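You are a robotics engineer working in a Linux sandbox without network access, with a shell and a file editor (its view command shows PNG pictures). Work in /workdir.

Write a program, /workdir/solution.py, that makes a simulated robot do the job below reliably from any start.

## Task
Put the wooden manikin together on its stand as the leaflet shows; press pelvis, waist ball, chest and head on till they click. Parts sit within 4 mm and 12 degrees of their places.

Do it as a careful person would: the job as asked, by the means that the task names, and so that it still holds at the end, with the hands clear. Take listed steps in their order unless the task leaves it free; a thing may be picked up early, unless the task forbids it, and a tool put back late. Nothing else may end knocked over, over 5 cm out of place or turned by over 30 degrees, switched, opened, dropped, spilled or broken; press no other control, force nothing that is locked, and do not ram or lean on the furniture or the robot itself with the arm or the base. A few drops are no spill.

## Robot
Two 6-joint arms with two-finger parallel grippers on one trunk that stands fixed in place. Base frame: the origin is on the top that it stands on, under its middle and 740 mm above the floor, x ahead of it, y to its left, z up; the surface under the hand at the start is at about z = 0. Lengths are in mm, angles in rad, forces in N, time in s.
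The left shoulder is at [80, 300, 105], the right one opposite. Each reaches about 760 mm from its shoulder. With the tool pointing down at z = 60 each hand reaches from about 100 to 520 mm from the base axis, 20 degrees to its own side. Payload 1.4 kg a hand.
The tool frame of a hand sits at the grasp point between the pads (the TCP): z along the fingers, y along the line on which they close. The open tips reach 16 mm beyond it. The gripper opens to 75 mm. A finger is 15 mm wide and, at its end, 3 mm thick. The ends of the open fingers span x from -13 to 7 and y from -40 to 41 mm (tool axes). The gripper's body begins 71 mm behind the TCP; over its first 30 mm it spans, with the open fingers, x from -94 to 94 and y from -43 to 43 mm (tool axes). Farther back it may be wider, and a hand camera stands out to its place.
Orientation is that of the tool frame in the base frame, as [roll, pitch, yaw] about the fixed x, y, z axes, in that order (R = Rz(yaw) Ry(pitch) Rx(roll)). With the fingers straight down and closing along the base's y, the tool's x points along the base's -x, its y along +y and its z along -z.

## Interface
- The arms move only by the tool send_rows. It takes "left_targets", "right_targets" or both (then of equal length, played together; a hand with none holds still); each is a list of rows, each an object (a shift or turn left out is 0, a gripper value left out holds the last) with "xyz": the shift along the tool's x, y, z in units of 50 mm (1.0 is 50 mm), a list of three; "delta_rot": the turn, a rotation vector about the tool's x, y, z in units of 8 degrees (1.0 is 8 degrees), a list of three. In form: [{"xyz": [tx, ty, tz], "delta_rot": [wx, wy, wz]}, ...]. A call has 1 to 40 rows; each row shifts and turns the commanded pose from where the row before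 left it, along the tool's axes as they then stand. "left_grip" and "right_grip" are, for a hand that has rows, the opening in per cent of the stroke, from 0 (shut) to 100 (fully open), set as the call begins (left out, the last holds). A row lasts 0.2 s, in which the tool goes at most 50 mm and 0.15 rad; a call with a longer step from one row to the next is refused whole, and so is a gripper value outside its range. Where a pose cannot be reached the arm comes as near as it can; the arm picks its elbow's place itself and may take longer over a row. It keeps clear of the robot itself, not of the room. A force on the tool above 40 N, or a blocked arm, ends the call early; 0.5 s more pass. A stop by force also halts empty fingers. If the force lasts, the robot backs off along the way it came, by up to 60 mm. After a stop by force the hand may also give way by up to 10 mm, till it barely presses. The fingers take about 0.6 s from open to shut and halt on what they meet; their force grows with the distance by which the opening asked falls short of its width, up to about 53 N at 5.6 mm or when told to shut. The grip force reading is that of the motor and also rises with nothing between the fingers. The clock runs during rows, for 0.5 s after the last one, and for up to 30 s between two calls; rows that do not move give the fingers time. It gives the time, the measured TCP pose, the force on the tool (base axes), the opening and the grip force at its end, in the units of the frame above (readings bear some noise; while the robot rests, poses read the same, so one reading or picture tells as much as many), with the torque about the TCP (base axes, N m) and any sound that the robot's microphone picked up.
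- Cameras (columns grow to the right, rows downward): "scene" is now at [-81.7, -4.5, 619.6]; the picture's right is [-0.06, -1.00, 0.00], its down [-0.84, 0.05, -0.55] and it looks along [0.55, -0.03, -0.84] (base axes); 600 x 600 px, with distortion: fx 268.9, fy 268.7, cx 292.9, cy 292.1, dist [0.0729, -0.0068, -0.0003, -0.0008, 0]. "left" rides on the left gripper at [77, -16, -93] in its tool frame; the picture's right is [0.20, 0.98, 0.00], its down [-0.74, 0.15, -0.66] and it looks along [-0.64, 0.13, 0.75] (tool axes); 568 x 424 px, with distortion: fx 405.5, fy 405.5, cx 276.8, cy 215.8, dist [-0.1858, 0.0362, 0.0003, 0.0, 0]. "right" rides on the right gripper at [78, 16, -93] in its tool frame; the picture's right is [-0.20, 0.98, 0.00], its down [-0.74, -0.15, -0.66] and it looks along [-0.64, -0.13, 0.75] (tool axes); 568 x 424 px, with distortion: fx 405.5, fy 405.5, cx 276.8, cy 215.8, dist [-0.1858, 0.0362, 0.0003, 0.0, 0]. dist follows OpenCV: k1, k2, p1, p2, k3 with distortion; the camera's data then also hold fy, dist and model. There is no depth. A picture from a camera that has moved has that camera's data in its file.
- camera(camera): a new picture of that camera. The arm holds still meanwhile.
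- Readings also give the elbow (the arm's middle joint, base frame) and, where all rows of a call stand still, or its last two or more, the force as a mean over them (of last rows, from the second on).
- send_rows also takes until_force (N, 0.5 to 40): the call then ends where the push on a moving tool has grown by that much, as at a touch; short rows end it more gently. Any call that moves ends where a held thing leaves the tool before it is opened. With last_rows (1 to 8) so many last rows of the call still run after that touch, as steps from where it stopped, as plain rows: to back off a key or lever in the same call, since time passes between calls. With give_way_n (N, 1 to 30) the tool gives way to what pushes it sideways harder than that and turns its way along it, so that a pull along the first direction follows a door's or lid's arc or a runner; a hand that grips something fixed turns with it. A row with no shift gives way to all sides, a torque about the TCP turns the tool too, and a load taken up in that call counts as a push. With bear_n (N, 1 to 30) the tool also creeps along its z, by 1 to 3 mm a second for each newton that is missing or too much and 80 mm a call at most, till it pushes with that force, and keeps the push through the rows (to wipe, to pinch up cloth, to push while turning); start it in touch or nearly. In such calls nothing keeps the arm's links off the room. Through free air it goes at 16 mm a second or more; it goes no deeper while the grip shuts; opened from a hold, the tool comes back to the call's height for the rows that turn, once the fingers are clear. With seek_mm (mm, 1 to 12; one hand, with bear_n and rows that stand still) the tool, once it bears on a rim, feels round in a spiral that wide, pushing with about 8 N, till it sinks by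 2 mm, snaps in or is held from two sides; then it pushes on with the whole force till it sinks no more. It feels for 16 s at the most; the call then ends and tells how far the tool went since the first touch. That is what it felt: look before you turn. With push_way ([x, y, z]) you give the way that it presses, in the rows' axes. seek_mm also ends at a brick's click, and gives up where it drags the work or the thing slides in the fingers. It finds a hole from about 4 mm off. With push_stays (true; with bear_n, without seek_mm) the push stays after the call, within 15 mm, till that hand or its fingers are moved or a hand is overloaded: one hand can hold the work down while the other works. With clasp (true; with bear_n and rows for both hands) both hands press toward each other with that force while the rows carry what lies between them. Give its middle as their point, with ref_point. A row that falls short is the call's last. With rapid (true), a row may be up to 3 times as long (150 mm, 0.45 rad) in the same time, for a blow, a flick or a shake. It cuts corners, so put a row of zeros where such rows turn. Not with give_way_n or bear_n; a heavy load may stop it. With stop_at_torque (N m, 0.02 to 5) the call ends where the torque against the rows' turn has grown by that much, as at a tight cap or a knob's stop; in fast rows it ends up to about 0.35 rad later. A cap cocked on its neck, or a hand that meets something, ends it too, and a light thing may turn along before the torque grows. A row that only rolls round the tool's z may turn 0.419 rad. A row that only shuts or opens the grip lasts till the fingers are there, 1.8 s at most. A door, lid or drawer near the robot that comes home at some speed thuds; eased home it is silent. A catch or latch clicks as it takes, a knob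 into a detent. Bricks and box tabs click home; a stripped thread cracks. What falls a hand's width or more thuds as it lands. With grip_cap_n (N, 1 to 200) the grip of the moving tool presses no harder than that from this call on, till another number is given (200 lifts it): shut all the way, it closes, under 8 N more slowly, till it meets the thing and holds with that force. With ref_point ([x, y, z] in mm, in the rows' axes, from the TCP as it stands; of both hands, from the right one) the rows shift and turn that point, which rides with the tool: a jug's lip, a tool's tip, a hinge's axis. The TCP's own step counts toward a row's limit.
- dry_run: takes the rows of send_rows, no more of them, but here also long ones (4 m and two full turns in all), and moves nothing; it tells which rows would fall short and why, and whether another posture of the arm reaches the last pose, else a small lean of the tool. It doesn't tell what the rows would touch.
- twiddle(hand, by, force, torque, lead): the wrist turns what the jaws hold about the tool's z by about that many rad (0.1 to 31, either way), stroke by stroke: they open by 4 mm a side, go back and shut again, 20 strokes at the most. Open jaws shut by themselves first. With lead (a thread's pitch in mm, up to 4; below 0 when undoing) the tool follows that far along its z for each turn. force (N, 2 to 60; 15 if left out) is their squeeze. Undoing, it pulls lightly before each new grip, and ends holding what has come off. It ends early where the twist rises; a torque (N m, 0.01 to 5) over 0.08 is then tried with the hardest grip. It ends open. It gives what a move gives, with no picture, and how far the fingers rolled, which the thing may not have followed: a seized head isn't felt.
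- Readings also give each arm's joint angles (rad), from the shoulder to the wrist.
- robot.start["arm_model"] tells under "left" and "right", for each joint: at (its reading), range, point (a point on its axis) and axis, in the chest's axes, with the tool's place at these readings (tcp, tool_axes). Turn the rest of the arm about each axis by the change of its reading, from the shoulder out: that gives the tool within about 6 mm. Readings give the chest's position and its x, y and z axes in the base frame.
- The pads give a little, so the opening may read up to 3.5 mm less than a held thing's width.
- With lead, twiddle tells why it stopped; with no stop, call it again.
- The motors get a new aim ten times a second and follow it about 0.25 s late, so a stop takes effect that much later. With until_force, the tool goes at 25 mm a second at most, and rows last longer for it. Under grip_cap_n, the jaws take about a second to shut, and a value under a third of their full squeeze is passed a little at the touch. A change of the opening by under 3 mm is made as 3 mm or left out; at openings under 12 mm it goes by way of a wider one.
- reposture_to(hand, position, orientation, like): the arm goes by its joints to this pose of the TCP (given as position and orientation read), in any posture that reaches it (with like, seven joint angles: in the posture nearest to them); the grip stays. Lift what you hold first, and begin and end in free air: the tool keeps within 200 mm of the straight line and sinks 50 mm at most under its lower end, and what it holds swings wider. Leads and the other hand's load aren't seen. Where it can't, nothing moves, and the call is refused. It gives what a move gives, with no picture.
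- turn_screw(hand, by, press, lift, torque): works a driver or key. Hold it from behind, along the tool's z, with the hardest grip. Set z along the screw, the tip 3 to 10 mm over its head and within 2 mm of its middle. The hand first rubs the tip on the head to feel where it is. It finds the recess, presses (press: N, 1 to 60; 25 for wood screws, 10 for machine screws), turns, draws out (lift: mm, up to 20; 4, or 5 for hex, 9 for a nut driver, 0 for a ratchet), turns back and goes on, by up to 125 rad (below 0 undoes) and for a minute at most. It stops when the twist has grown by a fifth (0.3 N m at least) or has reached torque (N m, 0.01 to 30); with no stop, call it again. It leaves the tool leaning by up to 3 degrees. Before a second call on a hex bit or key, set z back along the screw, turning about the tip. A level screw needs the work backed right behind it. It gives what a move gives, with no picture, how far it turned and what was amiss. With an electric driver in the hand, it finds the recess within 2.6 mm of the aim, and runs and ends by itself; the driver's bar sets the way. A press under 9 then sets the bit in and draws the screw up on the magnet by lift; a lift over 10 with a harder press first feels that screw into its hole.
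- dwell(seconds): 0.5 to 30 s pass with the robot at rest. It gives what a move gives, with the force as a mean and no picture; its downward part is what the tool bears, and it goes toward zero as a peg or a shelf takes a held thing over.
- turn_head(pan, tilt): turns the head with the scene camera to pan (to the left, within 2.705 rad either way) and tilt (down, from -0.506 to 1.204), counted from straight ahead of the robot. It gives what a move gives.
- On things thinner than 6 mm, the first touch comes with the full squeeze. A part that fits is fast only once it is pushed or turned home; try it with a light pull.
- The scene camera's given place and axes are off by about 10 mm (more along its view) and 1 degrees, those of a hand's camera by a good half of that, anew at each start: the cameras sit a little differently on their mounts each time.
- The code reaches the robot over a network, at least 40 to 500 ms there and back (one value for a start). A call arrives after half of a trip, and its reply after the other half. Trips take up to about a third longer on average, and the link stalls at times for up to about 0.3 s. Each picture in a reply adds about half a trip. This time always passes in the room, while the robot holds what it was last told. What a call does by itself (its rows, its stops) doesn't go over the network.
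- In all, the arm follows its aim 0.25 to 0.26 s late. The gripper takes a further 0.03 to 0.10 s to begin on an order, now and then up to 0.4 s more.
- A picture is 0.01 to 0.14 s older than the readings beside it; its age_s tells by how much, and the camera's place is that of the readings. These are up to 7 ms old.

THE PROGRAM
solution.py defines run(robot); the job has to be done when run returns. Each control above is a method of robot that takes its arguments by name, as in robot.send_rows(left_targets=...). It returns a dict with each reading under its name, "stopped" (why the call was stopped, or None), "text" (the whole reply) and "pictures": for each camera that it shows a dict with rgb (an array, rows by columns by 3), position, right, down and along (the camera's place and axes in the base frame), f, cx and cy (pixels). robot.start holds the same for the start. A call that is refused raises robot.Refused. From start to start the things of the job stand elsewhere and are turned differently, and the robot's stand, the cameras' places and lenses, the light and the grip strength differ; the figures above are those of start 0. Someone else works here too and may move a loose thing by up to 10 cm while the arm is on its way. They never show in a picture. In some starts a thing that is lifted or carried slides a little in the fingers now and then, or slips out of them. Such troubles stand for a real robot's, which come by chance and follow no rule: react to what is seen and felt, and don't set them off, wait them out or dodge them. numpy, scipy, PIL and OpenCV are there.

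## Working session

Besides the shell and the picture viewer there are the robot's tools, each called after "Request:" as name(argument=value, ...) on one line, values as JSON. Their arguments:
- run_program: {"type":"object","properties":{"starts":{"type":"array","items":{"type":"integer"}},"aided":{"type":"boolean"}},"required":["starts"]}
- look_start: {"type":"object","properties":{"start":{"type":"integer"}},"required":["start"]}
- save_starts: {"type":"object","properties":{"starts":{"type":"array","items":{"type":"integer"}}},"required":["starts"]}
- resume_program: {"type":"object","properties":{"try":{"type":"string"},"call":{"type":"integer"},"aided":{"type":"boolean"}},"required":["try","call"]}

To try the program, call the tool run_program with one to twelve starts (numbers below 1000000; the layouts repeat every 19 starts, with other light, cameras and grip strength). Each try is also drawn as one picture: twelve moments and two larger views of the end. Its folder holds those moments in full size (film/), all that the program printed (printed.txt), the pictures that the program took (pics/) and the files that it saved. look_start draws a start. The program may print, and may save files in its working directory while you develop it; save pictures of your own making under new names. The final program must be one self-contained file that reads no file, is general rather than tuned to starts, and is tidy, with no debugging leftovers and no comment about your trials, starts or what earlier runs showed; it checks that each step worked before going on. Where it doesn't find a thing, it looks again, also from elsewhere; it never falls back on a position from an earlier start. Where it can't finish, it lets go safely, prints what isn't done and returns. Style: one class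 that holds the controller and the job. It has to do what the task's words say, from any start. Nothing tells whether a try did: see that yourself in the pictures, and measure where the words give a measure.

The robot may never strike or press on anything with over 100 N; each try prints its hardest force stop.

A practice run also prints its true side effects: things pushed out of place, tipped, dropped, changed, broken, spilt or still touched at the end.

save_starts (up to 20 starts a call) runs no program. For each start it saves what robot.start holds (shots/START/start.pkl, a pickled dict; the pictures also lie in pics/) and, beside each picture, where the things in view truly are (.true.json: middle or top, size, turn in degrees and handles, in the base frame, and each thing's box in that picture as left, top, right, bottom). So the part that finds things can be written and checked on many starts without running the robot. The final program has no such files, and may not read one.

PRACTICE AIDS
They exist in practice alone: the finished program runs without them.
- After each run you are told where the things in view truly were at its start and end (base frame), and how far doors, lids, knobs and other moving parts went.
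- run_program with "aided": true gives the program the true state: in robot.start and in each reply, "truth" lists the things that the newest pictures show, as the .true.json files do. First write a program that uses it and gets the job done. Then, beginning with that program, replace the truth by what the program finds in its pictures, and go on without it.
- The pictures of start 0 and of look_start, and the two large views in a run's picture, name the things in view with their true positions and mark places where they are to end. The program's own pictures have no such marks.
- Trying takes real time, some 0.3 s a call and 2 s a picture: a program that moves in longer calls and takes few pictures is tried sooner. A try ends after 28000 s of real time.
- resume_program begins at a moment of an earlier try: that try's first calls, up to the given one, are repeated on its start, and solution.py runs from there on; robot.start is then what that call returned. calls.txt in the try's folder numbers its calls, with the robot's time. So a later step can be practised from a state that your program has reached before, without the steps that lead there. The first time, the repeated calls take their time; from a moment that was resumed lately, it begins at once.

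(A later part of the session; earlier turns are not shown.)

```bash
cd /workdir/dev && cat src/60_seeing.py src/90_job.py
```

```text
    # ------------------------------------------------------------ seeing

    def shoot(self, hand, spread=FIXED_VIEW):
        """A new view from a hand's camera."""
        for holder, arm in self.arms.items():
            if arm.held:
                arm.held.pose = self.tool(holder) @ arm.grasp
        view = self.make_view(hand, self.robot.camera(camera=hand)["pictures"][hand], spread)
        if self.arms[hand].mount is not None:
            view.pose = view.prior = self.expected_camera(view)[0]
            self.develop(view)
        return view

    def make_view(self, hand, picture, spread):
        rgb, filled = straighten(picture)
        axes = Rotation.from_matrix(np.array([picture[way] for way in ("right", "down", "along")]).T).as_matrix()
        given, other = make_pose(axes, picture["position"]), OTHER[hand]
        return Record(hand=hand, rgb=rgb, filled=filled, given=given, pose=given, prior=given, spread=spread,
                      play=self.arms[hand].play, read_tool=self.read_pose(hand), gap=self.gap(hand),
                      other_hand=hand_screens(other, self.tool(other), self.gap(other), PALM))

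    def develop(self, view):
        """Adds the maps that outlines are looked for in, and marks what the hand itself leaves open."""
        rgb = view.rgb.astype(np.float32) / self.arms[view.hand].white
        view.tones = np.dstack([cv2.GaussianBlur(rgb, (0, 0), 0.7) @ TONE_MIX.T, woodiness(rgb)])
        view.usable = cv2.erode(view.filled.astype(np.float32), np.ones((7, 7)))
        own_hand = hand_screens(view.hand, inverse(self.mount(view.hand)), view.gap)
        view.open = view.usable * (1 - covered_by(np.eye(4), [row[:2] for row in own_hand], 4))

    def mount(self, hand):
        """Where the camera truly is in the tool's frame."""
        arm = self.arms[hand]
        return arm.mount @ make_pose(turn(arm.errors[3:6]), arm.errors[:3])

    def expected_camera(self, view):
        arm = self.arms[view.hand]
        joints = solve_joints(view.hand, view.given @ inverse(arm.mount))
        return true_camera(view.hand, joints, view.play, arm.errors, arm.mount)

    def screens(self, view):
        """All that may hide something in a view."""
        rows = hand_screens(view.hand, view.pose @ inverse(self.mount(view.hand)), view.gap) + view.other_hand
        return gather_screens(rows + [(piece, thing.pose, 0.7, thing) for thing in self.things
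                                      if thing.pose is not None for piece in thing.kind.pieces])

    def camera_equations(self, views, tracks, tolerance):
        """What the joint readings say about the views' poses. With tracks, the arms' errors are found anew."""
        if tracks is None:
            weight = np.concatenate([view.spread for view in views]) ** -2.0
            return np.diag(weight), -weight * np.concatenate([deviation(view.pose, view.prior) for view in views])
        expected = [self.expected_camera(view) for view in views]
        change = np.concatenate([np.kron([view.hand == hand for hand in HANDS], by_errors)
                                 for view, (_, by_errors) in zip(views, expected)])
        off = np.concatenate([deviation(view.pose, pose) for view, (pose, _) in zip(views, expected)])
        off += change @ np.concatenate([self.arms[hand].errors for hand in HANDS])
        gain = np.tile(ERROR_SPREAD, 2)[:, None] ** 2 * change.T
        weight = np.linalg.inv(np.diag(np.tile(SURVEY_VIEW, len(views)) ** 2) + change @ gain)
        for hand, errors in zip(HANDS, (gain @ weight @ off).reshape(2, -1)):
            self.arms[hand].errors = errors
        firmness, pull, miss = track_equations(np.array([view.pose for view in views]), tracks, tolerance)
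        self.last_cal = miss, off @ weight @ off / len(off)  #D
        return firmness + weight, -pull - weight @ off

    def fit(self, views, things, reaches, tracks=None):
        """Moves things and views from where they are expected till the outlines lie on the pictures' edges.

        There is a round for each reach (in pixels). Afterwards a thing's support tells what share of its
        outline was found.
        """
        for moving in [*things, *views]:
            moving.pose = moving.prior
        first = 6 * len(things)
        size = first + 6 * len(views)
        screens, edges = [self.screens(view) for view in views if things], {}
        for number, reach in enumerate(reaches):
            terms = []
            for (i, view), (j, thing) in product(enumerate(views), enumerate(things)):
                if number == 0 or reach != reaches[number - 1] and (i, j) in edges:
                    edges[i, j] = visible_edges(view, thing, screens[i], max(EDGE_SPACING, reach))
                    if len(edges[i, j].points) < 4:
                        del edges[i, j]
                if (i, j) in edges:
                    terms.append((np.r_[6 * j:6 * j + 6, first + 6 * i:first + 6 * i + 6],
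                                  measure_edges(view, thing, edges[i, j], reach), edges[i, j]))
            known, drawn = np.zeros((size, size)), np.zeros(size)
            known[first:, first:], drawn[first:] = self.camera_equations(views, tracks, 0.6 * reach)
            for j, thing in enumerate(things):
                known[6 * j:6 * j + 6, 6 * j:6 * j + 6] = thing.firmness
                drawn[6 * j:6 * j + 6] = -thing.firmness @ deviation(thing.pose, thing.prior)
            step = np.zeros(size)
            for _ in range(3):
                firmness, pull = known.copy(), drawn.copy()
                for place, change, edge in terms:
                    left = (edge.miss - change @ step[place]) / (0.7 * reach)
                    weight = edge.sure / (1 + left ** 2) ** 2 / max(0.8, 0.6 * reach) ** 2
                    firmness[np.ix_(place, place)] += change.T * weight @ change
                    pull[place] += change.T @ (weight * edge.miss)
                step = np.linalg.solve(firmness, pull)
            for moving, part in zip([*things, *views], step.reshape(-1, 6)):
                moving.pose = nudge(moving.pose, part)
        for j, thing in enumerate(things):
            mine = [edge for (_, k), edge in edges.items() if k == j]
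            thing.seen = sum(len(edge.miss) for edge in mine)
            found = sum((edge.sure * np.exp(-0.5 * (edge.miss / 1.2) ** 2)).sum() for edge in mine)
            thing.support = found / (thing.seen + 10)
        for view in views if tracks else ():
            view.prior = view.pose

    def refit(self, views, things, guesses, enough=CERTAIN):
        """Fits things with the first of them starting from each of some poses in turn, and keeps the best outcome."""
        outcomes = []
        for guess in guesses:
            things[0].prior = guess
            self.fit(views, things, [10, 6, 4, 2.5, 1.5, 1.5])
            favour = 0 if outcomes else 0.02 + 3 / (things[0].seen + 10)
            outcomes.append((things[0].support + favour, [vars(each).copy() for each in things + views]))
            if things[0].support > enough:
                break
        if len(outcomes)>1: log('    guesses',np.array([o[0] for o in outcomes]))  #D
        for each, state in zip(things + views, max(outcomes, key=lambda outcome: outcome[0])[1]):
            vars(each).update(state)

    def recheck(self, views, thing):
        """Fits a thing anew. A loose one counts as missing if the views show that it is gone."""
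        loose = not self.holder(thing)
        stands = loose and thing.pose[2, 2] > 0.997 and thing.kind is not ARM
        pose = upright(thing.pose, thing.pose[2, 3]) if stands else thing.pose
        free = loose and self.on_table(thing)
        expect(thing, (1.8, 1.0, 0.015 if stands else 0.05, 0.1 if free else 0.025) if loose else (1.8, 1.8, 0.05, 0.1), pose)
        self.refit(views, [thing], [pose, *shift(about(2, np.arange(6 * free) * np.pi / 3)[..., 0] * 7) @ pose], FOUND + 0.05)
        log('recheck',thing.kind.name,deviation(thing.pose,pose)*[1,1,1,57,57,57],thing.support,thing.seen); self.snap('re',views[:2],[thing])  #D
        if thing.seen < 25 or thing.support < STILL_THERE and not loose:
            thing.pose = pose
        elif thing.support < STILL_THERE:
            self.lose(thing)

    def emptied_seats(self, views):
        """The seats that count as filled, but on which some views that are fitted to the figure show no part."""
        figure, filled = self.figure, [seat for seat in self.seats if seat.pose is not None]
        parts = [expect(make_thing(seat.kind, figure.pose @ seat.pose), (3, 1, 0.05, 0.05)) for seat in filled]
        things, self.things = self.things, [thing for thing in self.things if thing is not figure] + parts
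        self.fit([Record(**{**vars(view), "prior": view.pose}) for view in views], parts, [10, 6, 4, 2.5, 1.5])
        self.things = things
        log('  seats',[(s.name,p.seen,round(float(p.support),2)) for s,p in zip(filled,parts) if p.seen>20 and p.support<0.3]); self.last_seats=[(s.name,p.seen,p.support) for s,p in zip(filled,parts)]  #D
        return [seat for seat, part in zip(filled, parts) if part.seen > 50 and part.support < GONE]

    def check_figure(self, views):
        """Counts the parts that have come off the figure as missing again."""
        for seat in self.emptied_seats(views)[::-1]:
            seat.fast = False
            if not any(above.under is seat and above.pose is not None for above in self.seats):
                self.things.append(make_thing(seat.kind, self.figure.pose @ seat.pose))
                self.lose(self.things[-1])
                seat.pose = None
                self.figure.kind = figure_kind(self.seats)

    def lose(self, thing, fallen=False):
        """Counts a thing as missing. It is to be looked for where it last was, and then where it last rested."""
        thing.haunt = thing.haunt if fallen else thing.pose
        self.clues[:0] = [carry(pose, thing.kind.middle) * (1, 1, 0) for pose in (thing.pose, thing.haunt)[:1 + fallen]]
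        thing.pose, self.searched = None, []

    # ------------------------------------------------------------ finding the kit

    def survey(self):
        """Views of the table and the leaflet from high above, with each hand in turn."""
        views = []
        for hand in HANDS:
            for joints in SURVEY[hand]:
                with suppress(Setback):
                    self.travel(hand, joints, rest=3)
                    views.append(self.shoot(hand))
            self.travel(hand, PARK)
        return views

    def calibrate(self, views):
        """Finds the errors of both arms and cameras from the spots that the views share. Gives those spots."""
        for hand, arm in self.arms.items():
            mine = [view for view in views if view.hand == hand]
            mounts = np.array([inverse(view.read_tool) @ view.given for view in mine])
            arm.mount = make_pose(Rotation.from_matrix(mounts[:, :3, :3]).mean().as_matrix(), mounts[:, :3, 3].mean(0))
            arm.white = white_of(mine)
        tracks = feature_tracks(views)
        self.fit(views, [], [100] * 3 + [30] * 2 + [12] * 2 + [5] * 2 + [2.5] * 2 + [1.5] * 3, tracks)
        for view in views:
            self.develop(view)
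        log('calib',len(tracks.view),self.last_cal)  #D
        return tracks

    def find_kit(self, views, tracks):
        """Finds the posts with the hanging arms and the stand, and levels the calibration by them."""
        xs, ys, masks = np.arange(150, 600, 4.0), np.arange(-520, 440, 4.0), [view.open for view in views]
        columns = wood_volume(views, masks, make_grid(xs, ys, np.arange(30, 135, 10.0))).mean(2)
        best = 0.0
        for yaw in np.arange(-0.3, 0.31, 0.02):
            offsets = np.outer([229, -229, 256, -256], about(2, yaw)[:2, 1]) / 4
            both = sum(np.sqrt(ndimage.shift(columns, -offset, order=1) + 0.01) for offset in offsets)
            if both.max() > best:
                i, j = np.unravel_index(both.argmax(), both.shape)
                best, between = both.max(), make_pose(about(2, yaw), (xs[i], ys[j], BOARD_TOP))
        posts = [make_thing(POST, between @ make_pose(about(2, half), (0, y, 0))) for y, half in ((229, 0), (-229, np.pi))]
        hanging = [make_thing(ARM, post.pose @ shift(UP * POST.height) @ ARM_DROOP) for post in posts]
        stand = make_thing(STAND, make_pose(between[:3, :3], find_disc(views, carry(between, (-90, 0, 0)))))
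        self.things = [stand, *posts, *hanging]
        self.fit(views, [expect(thing, (10, 10, 0.03, 0.05)) for thing in self.things], [12, 12, 8, 8, 5, 3, 2])
        log('kit',[(t.kind.name,t.pose[:3,3],round(t.support,2)) for t in self.things])  #D
        for thing in (stand, *posts):
            expect(thing, (20, 0.1, 0.001, 0.1), upright(thing.pose, BOARD_TOP))
        for thing in hanging:
            expect(thing, (20, 20, 0.1, 0.1))
        self.fit(views, self.things, [4, 3, 3, 2, 1.5, 1.5], tracks)
        log('kit',self.last_cal,[(t.kind.name,t.pose[:3,3],round(t.support,2)) for t in self.things])  #D
        for hand in HANDS: log(self.arms[hand].errors*np.r_[1,1,1,[57.3]*9,1,1,1,57.3,57.3])  #D
        if min(thing.support for thing in self.things) < STILL_THERE:
            raise Setback("the stand and the posts are not made out")
        self.figure = stand
        left, right = (post.pose[:2, 3] for post in posts)
        self.board = make_pose(about(2, np.arctan2(*((left - right) * (-1, 1)))), (*(left + right) / 2, 0)) @ shift((35, -5, 0))

    def furnish(self):
        """Covers mast, leaflet, pins, walls and whatever may stand to the sides of the kit with balls."""
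        y, z = np.mgrid[-LEAFLET_HALF:LEAFLET_HALF + 1:20, 0:LEAFLET_TOP:16].reshape(2, -1)
        balls = [as_balls(np.c_[LEAFLET_FOOT + LEAFLET_LEAN * z + 12, y, z], 18),
                 as_balls(np.pad(BOARD_PINS, (0, 1))[:-1] + UP * (BOARD_TOP + 3), 2)]
        for wall in (np.mgrid[-480:280:70, -720:-719, 30:600:70], np.mgrid[345:346, -650:660:70, 30:500:70]):
            balls.append(as_balls(wall.reshape(3, -1).T, 70))
        ys = np.concatenate([carry(inverse(self.board) @ thing.pose, thing.kind.rough_skin)[:, 1] for thing in self.things
                             if thing.pose is not None])
        for side, (beyond, radius) in product((1, -1), ((22, 22), (52, 22), (70, 40), (125, 40), (180, 40))):
            edge, x = max(BOARD_HALF[1] + 50, (side * ys).max() + 3), np.arange(-280, 120, 0.8 * radius)
            balls.append(as_balls(np.c_[x, 0 * x + side * (edge + beyond), 0 * x + radius], radius))
        balls = np.concatenate(balls)
        self.furniture = np.r_[MAST, np.c_[carry(self.board, balls[:, :3]), balls[:, 3]]]

    def missing(self):
        return [thing for thing in self.things if thing.pose is None]

    def missing_kinds(self):
        return list({thing.kind.name: thing.kind for thing in self.missing()}.values())

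    def find_loose(self, views, middle, half):
        """Looks for the missing things on a patch of the table. Gives the places of wood that was not made out."""
        grid = make_grid(*(np.arange(a, b, VOXEL) for a, b in zip((*middle - half, 1), (*middle + half, 90))))
        places, z = grid[:, :, :1], grid[0, 0, :, 2]
        x, y, _ = np.moveaxis(carry(inverse(self.board), places), -1, 0)
        alive = (z > self.floor(places) + 2) & ((np.abs(y) > LEAFLET_HALF) | (x < LEAFLET_FOOT + LEAFLET_LEAN * z - 12))
        likely = np.interp(np.abs(y[..., 0]), BOARD_HALF[1] + np.array([60, 110]), (1, 0.2))
        volume, masks = np.zeros(alive.shape, np.float32), [view.open for view in views]
        unclear, explained = [], [thing for thing in self.things if thing.pose is not None]
        for _ in range(25):
            if explained:
                placed = [(piece, thing.pose) for thing in explained for piece in thing.kind.pieces if piece.stuff != "black"]
                masks = [mask * (1 - covered_by(view.prior, placed, 3)) for view, mask in zip(views, masks)]
                volume[alive] = wood_volume(views, masks, grid[alive])
                alive, explained = volume > 0.1, []
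            mass = ndimage.gaussian_filter(np.maximum(volume - 0.4, 0).sum(2), 2) * likely
            if mass.max() < 0.3 or not self.missing():
                break
            spot = grid[np.unravel_index(mass.argmax(), mass.shape)][0]
            best = self.identify(nearest_views(views, spot + UP * 20, 7), self.guess_poses(volume, grid[0, 0, 0], spot))
            log('  blob',spot[:2],float(mass.max()),best.kind.name,float(best.support),best.seen)  #D
            if best.support > FOUND:
                explained = [next(thing for thing in self.missing() if thing.kind is best.kind)]
                explained[0].pose = best.pose
            else:
                likely *= np.linalg.norm(grid[:, :, 0] - spot, axis=-1) > (20 if best.support > DOUBTFUL else 35)
                unclear += [spot] * int(best.support > DOUBTFUL)
        return unclear

    def search(self):
        """Takes new views round the next clue and looks in them for the missing things."""
        spot, views = self.clues.pop(0), []
        self.searched.append(spot[:2])
        for _ in range(6):
            with suppress(Setback):
                hand, joints = self.plan_viewing(spot + UP * 30, views)
                self.travel(hand, joints, rest=3)
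                views.append(self.shoot(hand, LOOSE_VIEW))
        log('search',spot,len(views)); self.keep_survey(views,f"search{_LOG['calls']}")  #D
        if len(views) < 3:
            return
        if self.figure.pose is None:
            self.find_figure(views, spot)
        elif np.linalg.norm(self.figure.pose[:3, 3] - spot) < 160:
            self.recheck(views, self.figure)
        if self.figure.pose is None:
            return
        self.check_figure(views)
        for thing in self.things:
            if thing.kind.rests and thing.pose is not None and np.linalg.norm(thing.pose[:3, 3] - spot) < 130 and not self.holder(thing):
                self.recheck(views, thing)
        for thing in self.missing():
            if thing.haunt is not None and np.linalg.norm(thing.haunt[:2, 3] - spot[:2]) < 130:
                self.refit(views, [expect(thing, (2, 2, 0.05, 0.1), thing.haunt)], shift(np.outer([0, 6], UP)) @ thing.haunt)
                log('  haunt',thing.kind.name,thing.support,thing.seen)  #D
                thing.pose = thing.pose if thing.support > (CERTAIN if self.on_table(thing) else FOUND - 0.08) else None
        unclear = self.find_loose(views, spot[:2], np.array([140, 140]))
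        self.clues[:0] = [place for place in unclear if cdist([place[:2]], self.searched).min() > 50][:1]

    def find_figure(self, views, near):
        figure = expect(self.figure, (4, 0.5, 0.003, 0.15), shift(find_disc(views, near)))
        self.refit(views, [figure], figure.pose @ make_pose(about(2, np.radians([0, 15, -15, 30, -30, 50, -50, 70, -70]))))
        log('figure',figure.pose[:3,3],figure.support)  #D
        if figure.support < STILL_THERE:
            figure.pose = None

    def identify(self, views, guesses):
        """The best of some guesses, or a better thing at its place in any way that it can rest."""
        best = self.best_fit(views, guesses)
        place = np.r_[middle_of(best)[:2], self.floor(middle_of(best), 0)]
        kinds = [] if best.support < DOUBTFUL else [best.kind] if best.support > CERTAIN else self.missing_kinds()
        return self.best_fit(views, [best] + [make_thing(kind, resting(kind, rotation, place)) for kind in kinds
                                              for rest in kind.rests for rotation in headings(kind, rest, 12)])

    def best_fit(self, views, guesses):
        """Of some things that are guessed to rest at about the same place, the one that fits best."""
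        def evidence(thing):
            points = carry(thing.pose, thing.kind.rough_skin)
            sunk, afloat = -(points[:, 2] - self.floor(points, -4)).min(), (points[:, 2] - self.floor(points)).min()
            thing.support -= 0.05 * max(sunk - 2, afloat - 4, 0)
            return (thing.support - 0.45) * thing.seen if thing.support > 0.45 else thing.support - 1

        for thing in guesses:
            self.fit(views, [expect(thing, (5, 2, 0.1, 0.3))], [8, 5, 3])
        guesses = sorted(guesses, key=evidence)[-4:]
        for thing in guesses:
            self.fit(views, [expect(thing, (5, 3, 0.2, 0.3))], [5, 3, 2, 1.5])
        return max(guesses, key=evidence)

    def guess_poses(self, volume, origin, spot):
        """Things of the missing kinds in the resting poses near a spot that best fill a volume of wood."""
        places = spot + np.c_[np.mgrid[-7:8, -7:8].reshape(2, -1).T * VOXEL, np.zeros(225)]
        places[:, 2] = self.floor(places, 0)
        guesses = []
        for kind in self.missing_kinds():
            core = kind.core[::len(kind.core) // 120 + 1]
            for rest in kind.rests:
                scored = []
                for rotation in headings(kind, rest, 24):
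                    offset = -np.r_[(core @ rotation.T)[:, :2].mean(0), (kind.points @ rotation[2]).min()]
                    cells = (places[:, None] + core @ rotation.T + offset - origin) / VOXEL
                    filling = ndimage.map_coordinates(volume, cells.transpose(2, 0, 1), order=0).mean(1)
                    scored.append((filling.max(), make_pose(rotation, places[filling.argmax()] + offset)))
                scored.sort(key=lambda row: -row[0])
                turned = [row for row in scored if np.linalg.norm(deviation(row[1], scored[0][1])[3:]) > 1.25]
                guesses += [((filling - 0.3) * len(kind.core) ** 0.3, make_thing(kind, pose))
                            for filling, pose in scored[:1] + turned[:1]]
        return [thing for _, thing in sorted(guesses, key=lambda row: -row[0])[:12]]

    # ------------------------------------------------------------ the job

    def look_round(self):
        """Raises both arms, calibrates them and finds the kit."""
        self.things = []
        for hand in HANDS:
            if self.tool(hand)[2, 3] < UNSEEN_HEIGHT:
                self.follow(hand, [self.joints(hand) - (0, 0.35, 0, 0, 0, 0)])
            self.travel(hand, PARK)
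        views = self.survey()
        self.keep_survey(views)  #D
        self.find_kit(views, self.calibrate(views))
        self.things += [make_thing(kind) for kind in LOOSE_KINDS]
        unclear = self.find_loose(views, carry(self.board, (-140, 0, 0))[:2], np.array([280, 420]))
        self.clues = unclear if self.missing() else []
        self.furnish()

    def take_next(self, kind, goals):
        """Picks up a part of a kind. If no hand gets at one, a part that is in the way is taken instead."""
        loose = [thing for thing in self.things if thing.kind.rests and thing.pose is not None]
        wanted = [thing for thing in loose if thing.kind is kind]
        near = sorted((min(np.linalg.norm(middle_of(thing) - middle_of(each)) for each in wanted), number)
                      for number, thing in enumerate(loose) if thing.kind is not kind and thing.kind is not ARM)
        choices = [(wanted, goals)] + [([loose[number]], []) for distance, number in near if distance < 130]
        for (things, aims), tight in product(choices, (False, True)):
            plan = min((self.plan_part(thing, aims, tight) for thing in things), key=lambda plan: plan.cost)
            if np.isfinite(plan.cost):
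                log('PLAN',plan.thing.kind.name,plan.hand,plan.purpose,plan.manner.spare,plan.cost,plan.thing.pose[:3,3],plan.width,plan.grasp[:3,3],plan.grasp[:3,2])  #D
                return self.pick(plan)
        raise Setback(f"no hand gets at the {kind.name}")

    def deliver(self, hand, seats):
        """Fits the held part to one of some seats. If the grasp does not allow that, it is passed on or put down."""
        arm, part = self.arms[hand], self.arms[hand].held
        goals = [self.seat_pose(seat) for seat in seats if seat.kind is part.kind]
        found = arm.purpose == "fit" and self.plan_placing(hand, goals, FITTING)
        if found:
            return self.fit_part(hand, seats[found.number], found.pose)
        fitting = self.fitting_costs(part, goals)
        poses, costs = self.stopovers(part, fitting)
        found = self.plan_placing(hand, poses, LEAVING, costs + STOPOVER_COST + 2 * part.stopovers)
        if goals and (arm.purpose != "put down" or not found):
            plan = self.plan_handover(part, hand, inverse(arm.grasp)[None], [self.gap(hand) + 1.5], np.zeros(1), fitting)
            log('handover',plan.cost,'put down',found and found.cost)  #D
            if plan.cost < (found.cost if found else np.inf):
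                return self.hand_over(plan)
        found = found or self.plan_placing(hand, self.last_resorts(hand), LEAVING)
        if not found:
            raise Setback(f"there is no place to put the {part.kind.name} down")
        self.put_down(hand, found.pose)

    def advance(self, seats):
        """Makes the next move towards filling some seats of one kind."""
        holding = [hand for hand in HANDS if self.arms[hand].held]
        needed = [thing for thing in self.missing() if thing is self.figure or seats and thing.kind is seats[0].kind]
        if len(holding) > 1:
            self.let_go(min(holding, key=lambda hand: self.arms[hand].purpose == "fit"), MEETING)
        elif self.clues:
            self.search()
            if not self.missing():
                self.clues = []
                self.furnish()
        elif needed:
            self.clues = [np.array([x, y, 0.0]) for x, y in product((200, 420), (250, -50, -350))]
            raise Setback(f"the {needed[0].kind.name} is not to be seen")
        elif holding:
            self.deliver(holding[0], seats)
        else:
            self.take_next(seats[0].kind, [self.seat_pose(seat) for seat in seats])

    def take_stock(self):
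        """After a setback, finds out whether the hands still hold their parts."""
        for hand, arm in self.arms.items():
            if arm.held:
                self.reading = self.robot.dwell(seconds=1.0)
            if self.has_lost_hold(hand) and self.gap(hand) > EMPTY_GAP:
                self.find_load(hand)
            elif self.has_lost_hold(hand):
                part, arm.held = arm.held, None
                if not self.holder(part):
                    part.pose = self.tool(hand) @ arm.grasp
                    self.lose(part, fallen=True)

    def finish(self):
        """Puts down what is still held, takes the hands away and tells how far the job has got."""
        for hand, arm in self.arms.items():
            with suppress(Setback, self.robot.Refused):
                if arm.held:
                    arm.purpose = "put down"
                    self.deliver(hand, [])
            with suppress(Setback, self.robot.Refused):
                self.travel(hand, PARK)
        undone = [seat.name + (" is not on" if seat.pose is None else " has not clicked") for seat in self.seats if not seat.fast]
        print("Not done: the " + ", the ".join(undone) + "." if undone else "The manikin is put together.")

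    def build(self):
        setbacks = []
        for _ in range(MOST_MOVES):
            empty = [seat for seat in self.seats if seat.pose is None]
            if not empty and not self.clues or setbacks.count(len(empty)) >= MOST_SETBACKS:
                break
            self.checkpoint()  #D
            try:
                if self.figure is None:
                    self.look_round()
                else:
                    self.advance([seat for seat in empty if seat.kind is empty[0].kind])
            except (Setback, self.robot.Refused) as setback:
                print("Setback:", setback)
                log('SETBACK',setback); self.count_setback()  #D
                setbacks.append(len(empty))
                self.take_stock()
        self.finish()


def run(robot):
    ManikinBuilder(robot).build()
```

```bash
cd /workdir/dev && cat src/00_head.py src/40_edges.py
```

```text
"""Puts the wooden drawing manikin together on its stand.

Lengths are in mm, angles in rad. A pose is a 4 x 4 matrix. A part's own frame has its origin in the
middle of its underside and its z along its length.
"""
from contextlib import suppress
from itertools import combinations, product
from types import SimpleNamespace as Record

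import cv2
import numpy as np
from scipy import ndimage, sparse
from scipy.sparse.csgraph import connected_components
from scipy.spatial import ConvexHull, cKDTree
from scipy.spatial.distance import cdist
from scipy.spatial.transform import Rotation
from scipy.special import softmax

HANDS = ("left", "right")
SIDE = {"left": 1.0, "right": -1.0}
OTHER = {"left": "right", "right": "left"}
UP = np.array([0.0, 0.0, 1.0])


# ---------------------------------------------------------------- poses

def turn(vector):
    """The rotation matrix of a rotation vector, or of each of several."""
    return Rotation.from_rotvec(np.asarray(vector, float)).as_matrix()


def turn_vector(matrix):
    return Rotation.from_matrix(matrix).as_rotvec()


def about(axis, angle):
    """The rotation matrix about axis 0, 1 or 2, for an angle or an array of angles."""
    angle = np.asarray(angle, float)
    i, j = (axis + 1) % 3, (axis + 2) % 3
    matrix = np.zeros(angle.shape + (3, 3))
    matrix[..., axis, axis] = 1
    matrix[..., i, i] = matrix[..., j, j] = np.cos(angle)
    matrix[..., j, i] = np.sin(angle)
    matrix[..., i, j] = -np.sin(angle)
    return matrix


def make_pose(rotation=np.eye(3), position=(0, 0, 0)):
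    rotation, position = np.asarray(rotation, float), np.asarray(position, float)
    pose = np.zeros(np.broadcast_shapes(rotation.shape[:-2], position.shape[:-1]) + (4, 4))
    pose[..., :3, :3], pose[..., :3, 3], pose[..., 3, 3] = rotation, position, 1
    return pose


def shift(vector):
    return make_pose(position=vector)


def inverse(pose):
    back = np.swapaxes(pose[..., :3, :3], -1, -2)
    return make_pose(back, -(back @ pose[..., :3, 3:])[..., 0])


def carry(pose, points):
    """Points given in a pose's frame, in the frame that the pose is given in."""
    origin = pose[:3, 3] if pose.ndim == 2 else pose[..., None, :3, 3]
    return np.asarray(points, float) @ np.swapaxes(pose[..., :3, :3], -1, -2) + origin


def nudge(pose, step):
    """The pose shifted by step[:3] and turned about its own origin by step[3:], both in the base axes."""
    return make_pose(turn(step[3:]) @ pose[:3, :3], pose[:3, 3] + step[:3])


def deviation(pose, reference):
    """The nudge that takes the reference to the pose."""
    return np.r_[pose[:3, 3] - reference[:3, 3], turn_vector(pose[:3, :3] @ reference[:3, :3].T)]


def unit(vector):
    vector = np.asarray(vector, float)
    return vector / np.maximum(np.linalg.norm(vector, axis=-1, keepdims=True), 1e-12)


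def cross_matrix(vector):
    return np.cross(np.eye(3), np.asarray(vector, float)[..., None, :])


def angle_between(a, b):
    return np.arccos(np.clip(np.sum(unit(a) * unit(b), -1), -1, 1))


def heading_of(pose):
    return np.arctan2(pose[1, 0], pose[0, 0])




# ---------------------------------------------------------------- outlines

EDGE_SPACING = 4.0
TONE_MIX = np.array([[0.3, 0.5, 0.2], [1.3, -1.3, 0], [0.55, 0.55, -1.1]], np.float32)


def outline(camera, piece, spacing=EDGE_SPACING):
    """Points on a solid's outline and its outward normals in the picture. The camera is in the solid's frame."""
    pixels, depth = project(camera, piece.points)
    if depth.min() < 15 or (pixels.max(0) < 0).any() or (pixels.min(0) > (WIDTH, HEIGHT)).any():
        return np.zeros((0, 3)), np.zeros((0, 2))
    ring = cv2.convexHull(pixels.astype(np.float32), returnPoints=False)[:, 0]
    following = np.roll(ring, -1)
    sides = pixels[following] - pixels[ring]
    lengths = np.linalg.norm(sides, axis=1)
    ends = np.cumsum(lengths)
    places = np.arange(spacing / 2, ends[-1], spacing)
    k = np.searchsorted(ends, places)
    share = ((ends[k] - places) / lengths[k])[:, None]
    points = piece.points[ring[k]] * share + piece.points[following[k]] * (1 - share)
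    return points, sides[k, ::-1] * (1, -1) / lengths[k, None]


def hidden_by(piece, eye, points, margin):
    """Which points a solid, grown by a margin, hides from the eye. All is in the solid's frame."""
    ways = points - eye
    along = np.clip(ways @ (piece.middle - eye) / (ways ** 2).sum(1), 0, 1)
    hidden = np.linalg.norm(eye + along[:, None] * ways - piece.middle, axis=1) < piece.radius + margin
    if hidden.any():
        rates = ways[hidden] @ piece.planes[:, :3].T + 1e-12
        crossing = (margin - piece.planes @ np.r_[eye, 1]) / rates
        hidden[hidden] = np.where(rates < 0, crossing, 0).max(1) < np.where(rates > 0, crossing, 1).min(1).clip(max=1)
    return hidden


def hand_screens(hand, tool, gap, palm=PALM[:1]):
    """A hand as rows of (solid, pose, margin, owner), for what it hides."""
    fingers = [(piece, tool @ np.diag([1, side, 1, 1]) @ shift((0, gap / 2, 0)), 1.2, None)
               for side in (1, -1) for piece in FINGER]
    return fingers + [(piece, tool @ np.diag([1, -SIDE[hand], 1, 1]), 3.0, None) for piece in palm]


def visible_edges(view, thing, screens, spacing=EDGE_SPACING):
    """The points of a thing's outline that the view shows, in the thing's frame."""
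    camera = inverse(thing.pose) @ view.pose
    pieces = thing.kind.pieces
    outlines = [outline(camera, piece, spacing) for piece in pieces]
    points, normals = (np.concatenate(parts) for parts in zip(*outlines))
    piece_of = np.repeat(np.arange(len(pieces)), [len(part) for part, _ in outlines])
    world = carry(thing.pose, points)
    seen = look_up(view.usable, project(view.pose, world)[0]) > 0.99 if len(points) else np.zeros(0, bool)
    if seen.any():
        for k, piece in enumerate(pieces):
            others = seen & (piece_of != k)
            seen[others] = ~hidden_by(piece, camera[:3, 3], points[others], 0.0)
        eye, middle = view.pose[:3, 3], carry(thing.pose, thing.kind.middle)
        along = np.clip((screens.middles - eye) @ (middle - eye) / np.sum((middle - eye) ** 2), 0, 1)
        aside = np.linalg.norm(eye + along[:, None] * (middle - eye) - screens.middles, axis=1)
        for k in np.nonzero(aside < screens.radii + thing.kind.radius)[0]:
            piece, back, margin, owner = screens.rows[k]
            if owner is not thing:
                seen[seen] = ~hidden_by(piece, carry(back, eye), carry(back, world[seen]), margin)
    points, normals, piece_of = points[seen], normals[seen], piece_of[seen]
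    inner = np.zeros(len(points), bool)
    for k, piece in enumerate(pieces):
        if piece.stuff == "wood":
            inner[piece_of != k] |= hidden_by(piece, camera[:3, 3], 2 * points[piece_of != k] - camera[:3, 3], 0.3)
    wooden = thing.kind.wooden[piece_of]
    keep = ~(inner & wooden)
    return Record(points=points[keep], normals=normals[keep], piece=piece_of[keep], wooden=wooden[keep])


def gather_screens(rows):
    return Record(rows=[(piece, inverse(pose), margin, owner) for piece, pose, margin, owner in rows],
                  middles=np.array([carry(pose, piece.middle) for piece, pose, _, _ in rows]),
                  radii=np.array([piece.radius + margin for piece, _, margin, _ in rows]))


def match_edges(view, pixels, normals, wooden, reach):
    """How far along each normal the picture's edge lies, and how sure that is, from 0 to 1."""
    steps = np.arange(-np.ceil(2 * reach) - 4, np.ceil(2 * reach) + 5)
    lines = pixels[:, None] + steps[:, None] * normals[:, None]
    aside = normals[:, None, ::-1] * (1.3, -1.3)
    tones = sum(look_up(view.tones, lines + k * aside) for k in (-1, 0, 1)) / 3
    slope = np.linalg.norm(tones[:, 2:, :3] - tones[:, :-2, :3], axis=2)
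    strength = slope / (tones[:, 1:-1, 0] + 25)
    inside, outside = tones[:, :-6, 3], tones[:, 6:, 3]
    fitting = np.where(wooden[:, None], (0.1 + inside) * (1.1 - 0.7 * outside * (outside > inside - 0.2)), 1.0)
    peak = (slope[:, 2:-2] >= slope[:, 1:-3]) & (slope[:, 2:-2] >= slope[:, 3:-1])
    sureness = peak * fitting * strength[:, 2:-2] ** 2 / (strength[:, 2:-2] ** 2 + 0.13 ** 2)
    best = (sureness * np.exp(-0.5 * (steps[3:-3] / (reach + 0.5)) ** 2)).argmax(1)
    rows = np.arange(len(best))
    before, at, after = (slope[rows, best + k] for k in (1, 2, 3))
    between = 0.5 * (before - after) / np.minimum(before - 2 * at + after, -1e-6)
    return steps[3:-3][best] + np.clip(between, -0.5, 0.5), sureness[rows, best].clip(max=1)


def measure_edges(view, thing, edge, reach):
    """Matches an outline's points. Gives how their misses change with nudges of the thing and of the view."""
    world = carry(thing.pose, edge.points)
    edge.miss, edge.sure = match_edges(view, project(view.pose, world)[0], edge.normals, edge.wooden, reach)
    way = (edge.normals[:, None] @ pixel_change(view.pose, world))[:, 0]
    return np.c_[way, np.cross(world - thing.pose[:3, 3], way), -way, -np.cross(world - view.pose[:3, 3], way)]


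# ---------------------------------------------------------------- colours and volumes

VOXEL = 3.0
# Planes that bound the wood's colour in (log red/green, log green/blue, log brightness).
WOOD_BOUNDS = np.array([[-3, 63, 6, -10.2], [-70, 94, 4.6, -6.1], [40, 18, 1.4, -2.4], [-55, 26, -0.8, 9.6]], np.float32)


def white_of(views):
    """The tint of the palest things that a camera has seen."""
    colours = np.concatenate([view.rgb[::6, ::6][view.filled[::6, ::6]] for view in views]).astype(np.float32) + 1
    colours = colours[colours.max(1) < 245]
    colours = colours[colours.min(1) >= np.percentile(colours.min(1), 88)]
    return np.median(colours / colours.mean(1, keepdims=True), 0)


def soft_step(value):
    return 0.5 + 0.5 * np.tanh(value / 2)


def woodiness(rgb):
    """From 0 to 1, how much each pixel looks like the manikin's wood."""
    red, green, blue = np.moveaxis(np.log(cv2.GaussianBlur(rgb, (0, 0), 1.0) + 4), -1, 0)
    colour = np.dstack([red - green, green - blue, green - 4.7])
    return soft_step(colour @ WOOD_BOUNDS[:, :3].T + WOOD_BOUNDS[:, 3]).prod(2)


def darkness(view):
    """From 0 to 1, how much each pixel looks like the stand's dark grey."""
    light, red, yellow = np.moveaxis(cv2.GaussianBlur(view.tones[..., :3], (0, 0), 2), -1, 0)
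    return soft_step((0.1 - np.hypot(red, yellow.clip(min=0)) / (light + 10)) / 0.02) * soft_step((130 - light) / 10)


def make_grid(xs, ys, zs):
    return np.stack(np.meshgrid(xs, ys, zs, indexing="ij"), -1).astype(np.float32)


def covered_by(camera, placed, grow):
    """The pixels that some (solid, pose) cover, and those within some pixels of them."""
    covered = np.zeros((HEIGHT, WIDTH), np.uint8)
    for piece, pose in placed:
        pixels, depth = project(camera, carry(pose, piece.points))
        if depth.min() > 5:
            cv2.fillConvexPoly(covered, cv2.convexHull(pixels.round().astype(np.int32)), 1)
    return cv2.dilate(covered, np.ones((2 * grow + 1,) * 2))


def mean_in_views(views, maps, masks, grid):
    """For each point, the mean of some maps over the views that show it; zero if fewer than two do."""
    points = grid.reshape(-1, 3)
    sums, alive = np.zeros((len(points), 2), np.float32), np.arange(len(points))
    for view, values, mask in zip(views, maps, masks):
        if len(alive):
            pixels, depth = project(view.prior.astype(np.float32), points[alive])
            sums[alive] += look_up(cv2.merge([values * mask, mask]), pixels) * (depth > 30)[:, None]
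            alive = alive[sums[alive, 1] - 4 * sums[alive, 0] < 2.5]
    return (sums[:, 0] / (sums[:, 1] + 0.3) * (sums[:, 1] > 1.5)).reshape(grid.shape[:-1])


def wood_volume(views, masks, grid):
    return mean_in_views(views, [view.tones[..., 3] for view in views], masks, grid) ** 2


def find_disc(views, near):
    """The place of the stand's dark disc near a point."""
    xs, ys = (np.arange(-160, 160, 4.0) + place for place in near[:2])
    grid = make_grid(xs, ys, [BOARD_TOP + STAND.height])
    dark = mean_in_views(views, map(darkness, views), [view.open for view in views], grid)[..., 0]
    radius = np.hypot(*np.mgrid[-18:19, -18:19]) * 4
    i, j = np.unravel_index(ndimage.correlate(dark, (radius < 58) - 1.0 * ((radius > 62) & (radius < 72))).argmax(), dark.shape)
    return np.array([xs[i], ys[j], BOARD_TOP])


def nearest_views(views, point, count):
    """The nearest views that show a point."""
    shown = [(project(view.pose, point), view) for view in views]
    shown = [(depth, view) for (pixel, depth), view in shown if depth > 30 and look_up(view.open, pixel) > 0.5]
    return [view for _, view in sorted(shown, key=lambda row: row[0])[:count]]
```

```bash
cd /workdir/dev && cat src/25_kinds.py
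```

```text
# ---------------------------------------------------------------- the kit

BOARD_HALF, BOARD_TOP = np.array([250.0, 310.0]), 9.0
# The leaflet's face lies at x = foot + lean * z from the board's middle.
LEAFLET_FOOT, LEAFLET_LEAN, LEAFLET_HALF, LEAFLET_TOP = 43.0, 0.73, 212.0, 280.0
BOARD_PINS = np.array([(-100, 178), (-100, 118), (-180, 178), (-180, 118), (-180, -122), (-180, -193)])
LEG_SPREAD, ARM_SPREAD, PEG_LENGTH, ROD_TOP = 19.0, 22.0, 10.8, 168.6
LIMB = make_pose(about(0, 0.128), (0, 20.8, -0.9))                # an arm's shoulder, from the top of its pin
ARM_DROOP = make_pose(about(0, -0.05), (0, 0, 0.3))               # how an arm hangs in the play of its pin


def wood(heights, *radii, **options):
    return loft(np.column_stack([heights, *radii]), "wood", **options)


def peg(base, radius=2.28):
    return loft([(base + 0.05, radius), (base + PEG_LENGTH - 1, radius), (base + PEG_LENGTH, radius - 0.7)], "steel", corners=16)


def hole(middle=0.0, radius=2.7):
    return loft([(-0.1, radius), (-0.02, radius)], "hole", (0, middle, 0), corners=12)


def square(middle, half, heights, stuff):
    return block((-half, half), (middle - half, middle + half), heights, stuff)


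def sole():
    arc = np.linspace(0, np.pi / 2, 7)
    return solid([(way * (end - radius + (radius - bevel) * np.cos(a)), side * (9.3 - radius + (radius - bevel) * np.sin(a)), z)
                  for z, bevel in ((0, 0.7), (0.7, 0), (9.4, 0), (10.1, 0.7))
                  for way, end, radius in ((-1, 33.4, 8.1), (1, 11.8, 5.5)) for side in (1, -1) for a in arc], "wood")


def arm_pieces():
    """A bridge with a square pin under it, and the limb that hangs from its end."""
    limb = [ball(0, 9.3, -10, 10, "wood"), wood([-4, -19.9, -35.7, -51.5], [7.3, 8.3, 7.4, 5.7], corners=20),
            ball(-54.5, 6.4, -58.5, -50.5, "wood"), wood([-57.5, -70.8, -84.2, -97.5], [5.8, 6.8, 5.2, 4.2], corners=20),
            wood([-96.5, -105.7, -115, -120.8], [4.9, 7.6, 6.4, 2.7], [3.8, 4.2, 3.6, 1.5], corners=20)]
    return [bevelled((-6.2, 6.2), (-4.2, 20.8), (0, 6.2), "wood"), bevelled((-3, 3), (-3, 3), (-10.5, 1), "steel"),
            *(solid(carry(LIMB, piece.points), "wood") for piece in limb)]


def across(place, width, worth=0.0, headings=(0,), slopes=(0,), frame=np.eye(4)):
    """Lines through a place along which the fingers may close on a part; headings and slopes are in degrees."""
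    return [Record(frame=frame @ make_pose(about(2, np.radians(heading)) @ about(0, np.radians(slope)), place),
                   width=width, worth=worth) for heading, slope in product(headings, slopes)]


def make_grasps(points, lines):
    """The tool poses round some lines in which the closing fingers meet the part nowhere else.

    Some of them come again with the hand leaning to a side, for a part that lies close by something.
    """
    angles, depths = (part.ravel() for part in np.meshgrid(np.arange(0, 360, 6), [1, 5, 8, 11]))
    turns, backs = make_pose(about(1, np.radians(angles))), shift(np.outer(-depths, UP))
    holds = np.interp(depths, [1, 5, 8, 11], [0, -0.1, -0.5, -1.2])
    poses, widths, worth, fit = [np.zeros((0, 4, 4))], [], [], []
    for line in lines:
        local = carry(inverse(line.frame), points)
        beyond = np.abs(local[:, 1]) - line.width / 2
        local[(beyond > 0.3) & (beyond < 10), 1] = line.width / 2 + 2
        local = local[(beyond > 0.3) | (np.linalg.norm(local, axis=1) > 50)]
        clear = np.array([hand_distance("left", carry(inverse(tool), local), line.width + 1.4).min(initial=1) > 0.4
                          for tool in turns @ backs])
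        for lean in (0, 0.3, -0.3) if line.width > THIN else (0,):
            taken = clear & (depths > 5) & (angles % 12 == 0) if lean else clear
            poses.append(line.frame @ turns[taken] @ make_pose(about(0, lean)) @ backs[taken])
            widths += [line.width + 4 * abs(lean)] * taken.sum()
            worth += list(line.worth + holds[taken] - 25 * abs(lean))
            fit += [line.worth > MAKESHIFT and not lean] * taken.sum()
    return Record(poses=np.concatenate(poses), widths=np.array(widths), worth=np.array(worth), fit=np.array(fit))


def make_kind(name, pieces, height, symmetry=1, rests=(), lines=(), tight=0.0):
    """A kind of thing. Its symmetry about z is 1, 2 or 0 for round; its rests are (axis, degrees) from upright.

    A part that is pressed on till it clicks is tight on its peg over the last so many millimetres.
    """
    points = np.concatenate([piece.points for piece in pieces])
    low, high = points.min(0), points.max(0)
    fine, spins, core = skin(pieces, 4), symmetry or 30, None
    if rests:
        core = np.stack(np.meshgrid(*map(np.arange, low + 1, high, [4] * 3)), -1).reshape(-1, 3)
        core = core[distance_to(bundle(pieces, [0] * len(pieces)), core) < 0]
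    return Record(name=name, pieces=pieces, height=height, symmetry=symmetry, tight=tight, points=points,
                  middle=(low + high) / 2, radius=np.linalg.norm(points - (low + high) / 2, axis=1).max(),
                  rests=[about(axis, np.radians(degrees)) for axis, degrees in rests],
                  spins=make_pose(about(2, np.arange(spins) * 2 * np.pi / spins)),
                  wooden=np.array([piece.stuff == "wood" for piece in pieces]),
                  core=core, skin=fine, rough_skin=skin(pieces, 9), grasps=make_grasps(skin(pieces, 2.5) if lines else fine, sum(lines, [])))


MAKESHIFT = -1.5                    # the worth of a grasp that will do to shift a part but not to fit it
THIN = 6.0                          # a grasp that is narrower than this is on a peg
BOTH_WAYS, ALL_ROUND, ENDWISE = (0, 180), range(0, 360, 15), (90, -90)
FORE_AND_AFT = [way * heading for heading in range(50, 131, 8) for way in (1, -1)]
FOOT = make_kind(
    "foot", [sole(), ball(15.6, 7.7, 10.1, 20.1, "wood"), peg(20.1, 2.2), square(0, 3.3, (-0.1, -0.02), "hole")], 20.1,
    rests=[(0, 0), (0, 90), (0, -90), (1, 90), (1, -150)],
    lines=[*(across((x, 0, z), 18.6, 2.2 - 0.2 * z, BOTH_WAYS) for x, z in product((-21, -8, 5), (6, 9, 12))),
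           *(across((-10.8, 0, z), 45.2, 1.4 - 0.2 * z, (90, -90)) for z in (6, 9, 12)),
           across((0, 0, 26), 4.4, 0.2, ALL_ROUND), across((0, 0, 29), 4.4, 0.0, ALL_ROUND),
           across((-23, 0, 5), 10.1, MAKESHIFT, slopes=ENDWISE), across((0, 0, 16), 15.4, MAKESHIFT, ALL_ROUND[::2])])
SHIN = make_kind(
    "shin", [wood(np.linspace(0, 47.5, 7), [6.4, 7.3, 8.45, 9.45, 10.35, 10.2, 8.7]),
             ball(52.6, 8.7, 47.5, 58.1, "wood"), peg(58.1), hole()], 58.1, 0,
    rests=[(1, 0), (1, 84)],
    lines=[across((0, 0, 35), 20.8), across((0, 0, 53), 17.4, -1.2), across((0, 0, 14), 18, MAKESHIFT)])
THIGH = make_kind(
    "thigh", [wood(np.linspace(0, 52, 7), [7.75, 9.5, 10.7, 11.9, 13.05, 13.0, 11.0]),
              ball(55.3, 10.4, 52, 62.1, "wood"), peg(62.1), hole()], 62.1, 0,
    rests=[(1, 0), (1, 82)],
    lines=[across((0, 0, 39), 26.2), across((0, 0, 16), 22.6, MAKESHIFT), across((0, 0, 70), 4.6, MAKESHIFT)])
PELVIS = make_kind(
    "pelvis", [wood([0, 7.1, 12, 17.8, 25.6, 29.7], [17.8, 19.3, 19.05, 18.15, 15.1, 10.6],
                    [28.3, 31.2, 30.6, 29.4, 24.4, 16.5], power=2.7, corners=48),
               peg(29.7), hole(0, 2.2), hole(LEG_SPREAD, 3), hole(-LEG_SPREAD, 3)], 30.4, 2, tight=2.5,
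    rests=[(1, 0), (1, 90), (1, 140)],
    lines=[across((0, 0, 9), 38.6, 0, [90]), across((0, 0, 13), 38.6, -0.4, [90]),
           across((0, 0, 9), 62.2, -0.7), across((0, 0, 13), 62.2, -1.1),
           across((0, 11, 14.85), 29.7, MAKESHIFT, slopes=ENDWISE), across((0, 0, 37.5), 4.6, MAKESHIFT, ALL_ROUND[:12:2])])
WAIST = make_kind(
    "waist ball", [ball(11.4, 15, 0, 22.2, "wood"), peg(22.2), hole()], 22.5, 0, tight=2.5,
    rests=[(1, 0), (1, 70), (1, 125)],
    lines=[across((0, 0, 11.4), 30), across((0, 0, 14.5), 30, -0.4),
           across((0, 0, 11.4), 30, MAKESHIFT, slopes=(25, -25)), across((0, 0, 30), 4.6, MAKESHIFT)])
CHEST = make_kind(
    "chest", [wood([0, 8.8, 17.6, 27, 36.3, 44.6, 51.9], [12, 15, 16.7, 18.5, 19.2, 19.4, 17.8],
                   [19.1, 23.5, 26.2, 29.1, 30.3, 31.3, 28.9], power=2.75, corners=48),
              peg(51.9), hole(), *(square(y, 3.1, (51.9, 52), "hole") for y in (ARM_SPREAD, -ARM_SPREAD))], 52.2, 2, tight=2.5,
    rests=[(1, 0), (1, 85), (1, 145), (0, 75)],
    lines=[across((0, 0, 39), 38.8, 0, [90]), across((0, 0, 42), 62.6, -0.3),
           across((0, 13, 26), 51.9, MAKESHIFT, slopes=ENDWISE), across((9.5, 0, 26), 51.9, MAKESHIFT, slopes=ENDWISE),
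           across((0, 0, 59.5), 4.6, MAKESHIFT - 1, ALL_ROUND[:12:2])])
HEAD = make_kind(
    "head", [wood([9.9, 15.6, 21.3, 27.8, 34.3, 40.4, 45, 48], [8.1, 11.6, 13.8, 15.4, 15.8, 14.6, 11.4, 6.4]),
             wood([0, 10.9], [7.6, 7.6], corners=24), hole()], 48, 0, tight=8.4,
    rests=[(1, 0), (1, 77), (1, 100)],
    lines=[across((0, 0, 32.5), 31.6), across((0, 0, 32.5), 32.4, MAKESHIFT, slopes=(18, -18)),
           across((0, 0, 3), 15.2, MAKESHIFT), across((0, 0, 24), 48, MAKESHIFT, slopes=ENDWISE)])
ARM = make_kind(
    "arm", arm_pieces(), 9, rests=[(1, 90), (1, -90)],
    lines=[across((0, 6, 3.5), 12.4, 0.2, (90, -90)), across((0, 0, 0), 18.6, -0.2, FORE_AND_AFT[4:-4], (0, 12, -12), LIMB),
           across((0, 0, 0), 18.6, -0.6, FORE_AND_AFT[4:-4], (24, -24), LIMB),
           across((0, 0, -21), 16.6, -0.6, [*FORE_AND_AFT, *BOTH_WAYS], frame=LIMB),
           across((0, 0, -34), 15.8, -1.2, [*FORE_AND_AFT, *BOTH_WAYS], frame=LIMB),
           across((0, 0, -71), 13.6, MAKESHIFT, ALL_ROUND[::2], frame=LIMB)])
STAND = make_kind("stand", [loft([(0, 59.8), (13.9, 59.8), (17.8, 55.9)], "black", corners=72),
                            loft([(17.8, 1.85), (ROD_TOP, 1.85)], "steel", corners=12),
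                            *(square(y, 2.8, (17.8, 25.8), "steel") for y in (LEG_SPREAD, -LEG_SPREAD))], 17.8, 2)
POST = make_kind("post", [square(0, 7.8, (0, 134), "wood")], 134)
LOOSE_KINDS = (FOOT, FOOT, SHIN, SHIN, THIGH, THIGH, PELVIS, WAIST, CHEST, HEAD)


def figure_kind(seats):
    """The kind of thing that the stand is with the parts that are on their seats."""
    more = [solid(carry(seat.pose, piece.points), piece.stuff) for seat in seats if seat.pose is not None
            for piece in seat.kind.pieces if piece.middle[2] > 0 or piece.stuff != "hole"]
    return make_kind(STAND.name, STAND.pieces + more, STAND.height)


def make_thing(kind, pose=None):
    """A thing in the room. Its pose is None while it is not known; its haunt is where it was last known to rest."""
    return Record(identity=object(), kind=kind, pose=pose, haunt=None, support=0.0, seen=0, stopovers=0)


def expect(thing, spreads, pose=None, frame=None):
    """Says where the next fit expects a thing, with the spreads of its place (x and y, z) and turn (tilt, yaw).

    The spreads hold at the thing's origin in the base axes, or else in the given frame.
    """
    flat, height, tilt, yaw = spreads
    thing.pose = thing.prior = thing.pose if pose is None else pose
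    frame = shift(thing.pose[:3, 3]) if frame is None else frame
    change = np.kron(np.eye(2), frame[:3, :3].T)
    change[:3, 3:] = frame[:3, :3].T @ cross_matrix(thing.pose[:3, 3] - frame[:3, 3])
    thing.firmness = change.T / np.array([flat, flat, height, tilt, tilt, yaw]) ** 2 @ change
    return thing


def upright(pose, height):
    return make_pose(about(2, heading_of(pose)), (*pose[:2, 3], height))


def middle_of(thing):
    return carry(thing.pose, thing.kind.middle)


def resting(kind, rotation, place):
    """The pose of a thing that rests, so turned, on a place."""
    return make_pose(rotation, place - np.r_[(rotation @ kind.middle)[:2], (kind.points @ rotation[2]).min()])


def headings(kind, rest, count):
    """A resting thing turned about the vertical in so many steps, less those in which it looks the same."""
    different = (1, count, count // 2)[kind.symmetry] if rest[2, 2] > 0.99 else count
    return about(2, np.arange(different) * 2 * np.pi / count) @ rest


def nearest_spin(kind, pose, like):
    """Of the poses in which a thing looks as it does in this one, the one that is turned most like another."""
    if kind.symmetry:
        poses = pose @ kind.spins
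        return poses[(poses[:, :3, :3] * like[:3, :3]).sum((1, 2)).argmax()]
    return make_pose(turn(np.cross(like[:3, 2], pose[:3, 2]) / np.sinc(angle_between(like[:3, 2], pose[:3, 2]) / np.pi))
                     @ like[:3, :3], pose[:3, 3])


def make_seats():
    """The parts' seats in the leaflet's order. A seat's pose, in the stand's frame, is None till it is filled."""
    def seat(name, kind, under, offset=0.0, lead=PEG_LENGTH):
        return Record(name=name, kind=kind, under=under, offset=offset, lead=lead, pose=None, fast=False)

    base = Record(kind=STAND, pose=np.eye(4))
    feet = [seat(hand + " foot", FOOT, base, SIDE[hand] * LEG_SPREAD, 8.0) for hand in HANDS]
    shins = [seat(hand + " shin", SHIN, foot) for hand, foot in zip(HANDS, feet)]
    thighs = [seat(hand + " thigh", THIGH, shin) for hand, shin in zip(HANDS, shins)]
    pelvis = seat("pelvis", PELVIS, thighs[0])
    waist = seat("waist ball", WAIST, pelvis)
    chest = seat("chest", CHEST, waist)
    arms = [seat(hand + " arm", ARM, chest, SIDE[hand] * ARM_SPREAD) for hand in HANDS]
    return [*feet, *shins, *thighs, pelvis, waist, chest, *arms, seat("head", HEAD, chest)]


def seat_on_stand(seat):
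    """Where a part belongs in the stand's frame, going by the part that it rests on. The pelvis goes by the rod."""
    pose = seat.under.pose @ shift((0, seat.offset, seat.under.kind.height))
    if seat.kind is PELVIS:
        return shift(UP * (pose[2, 3] + 0.3))
    if seat.offset:
        return pose @ make_pose(about(2, np.pi * (seat.kind is ARM and seat.offset < 0)))
    return pose @ make_pose(about(2, -heading_of(pose)))
```

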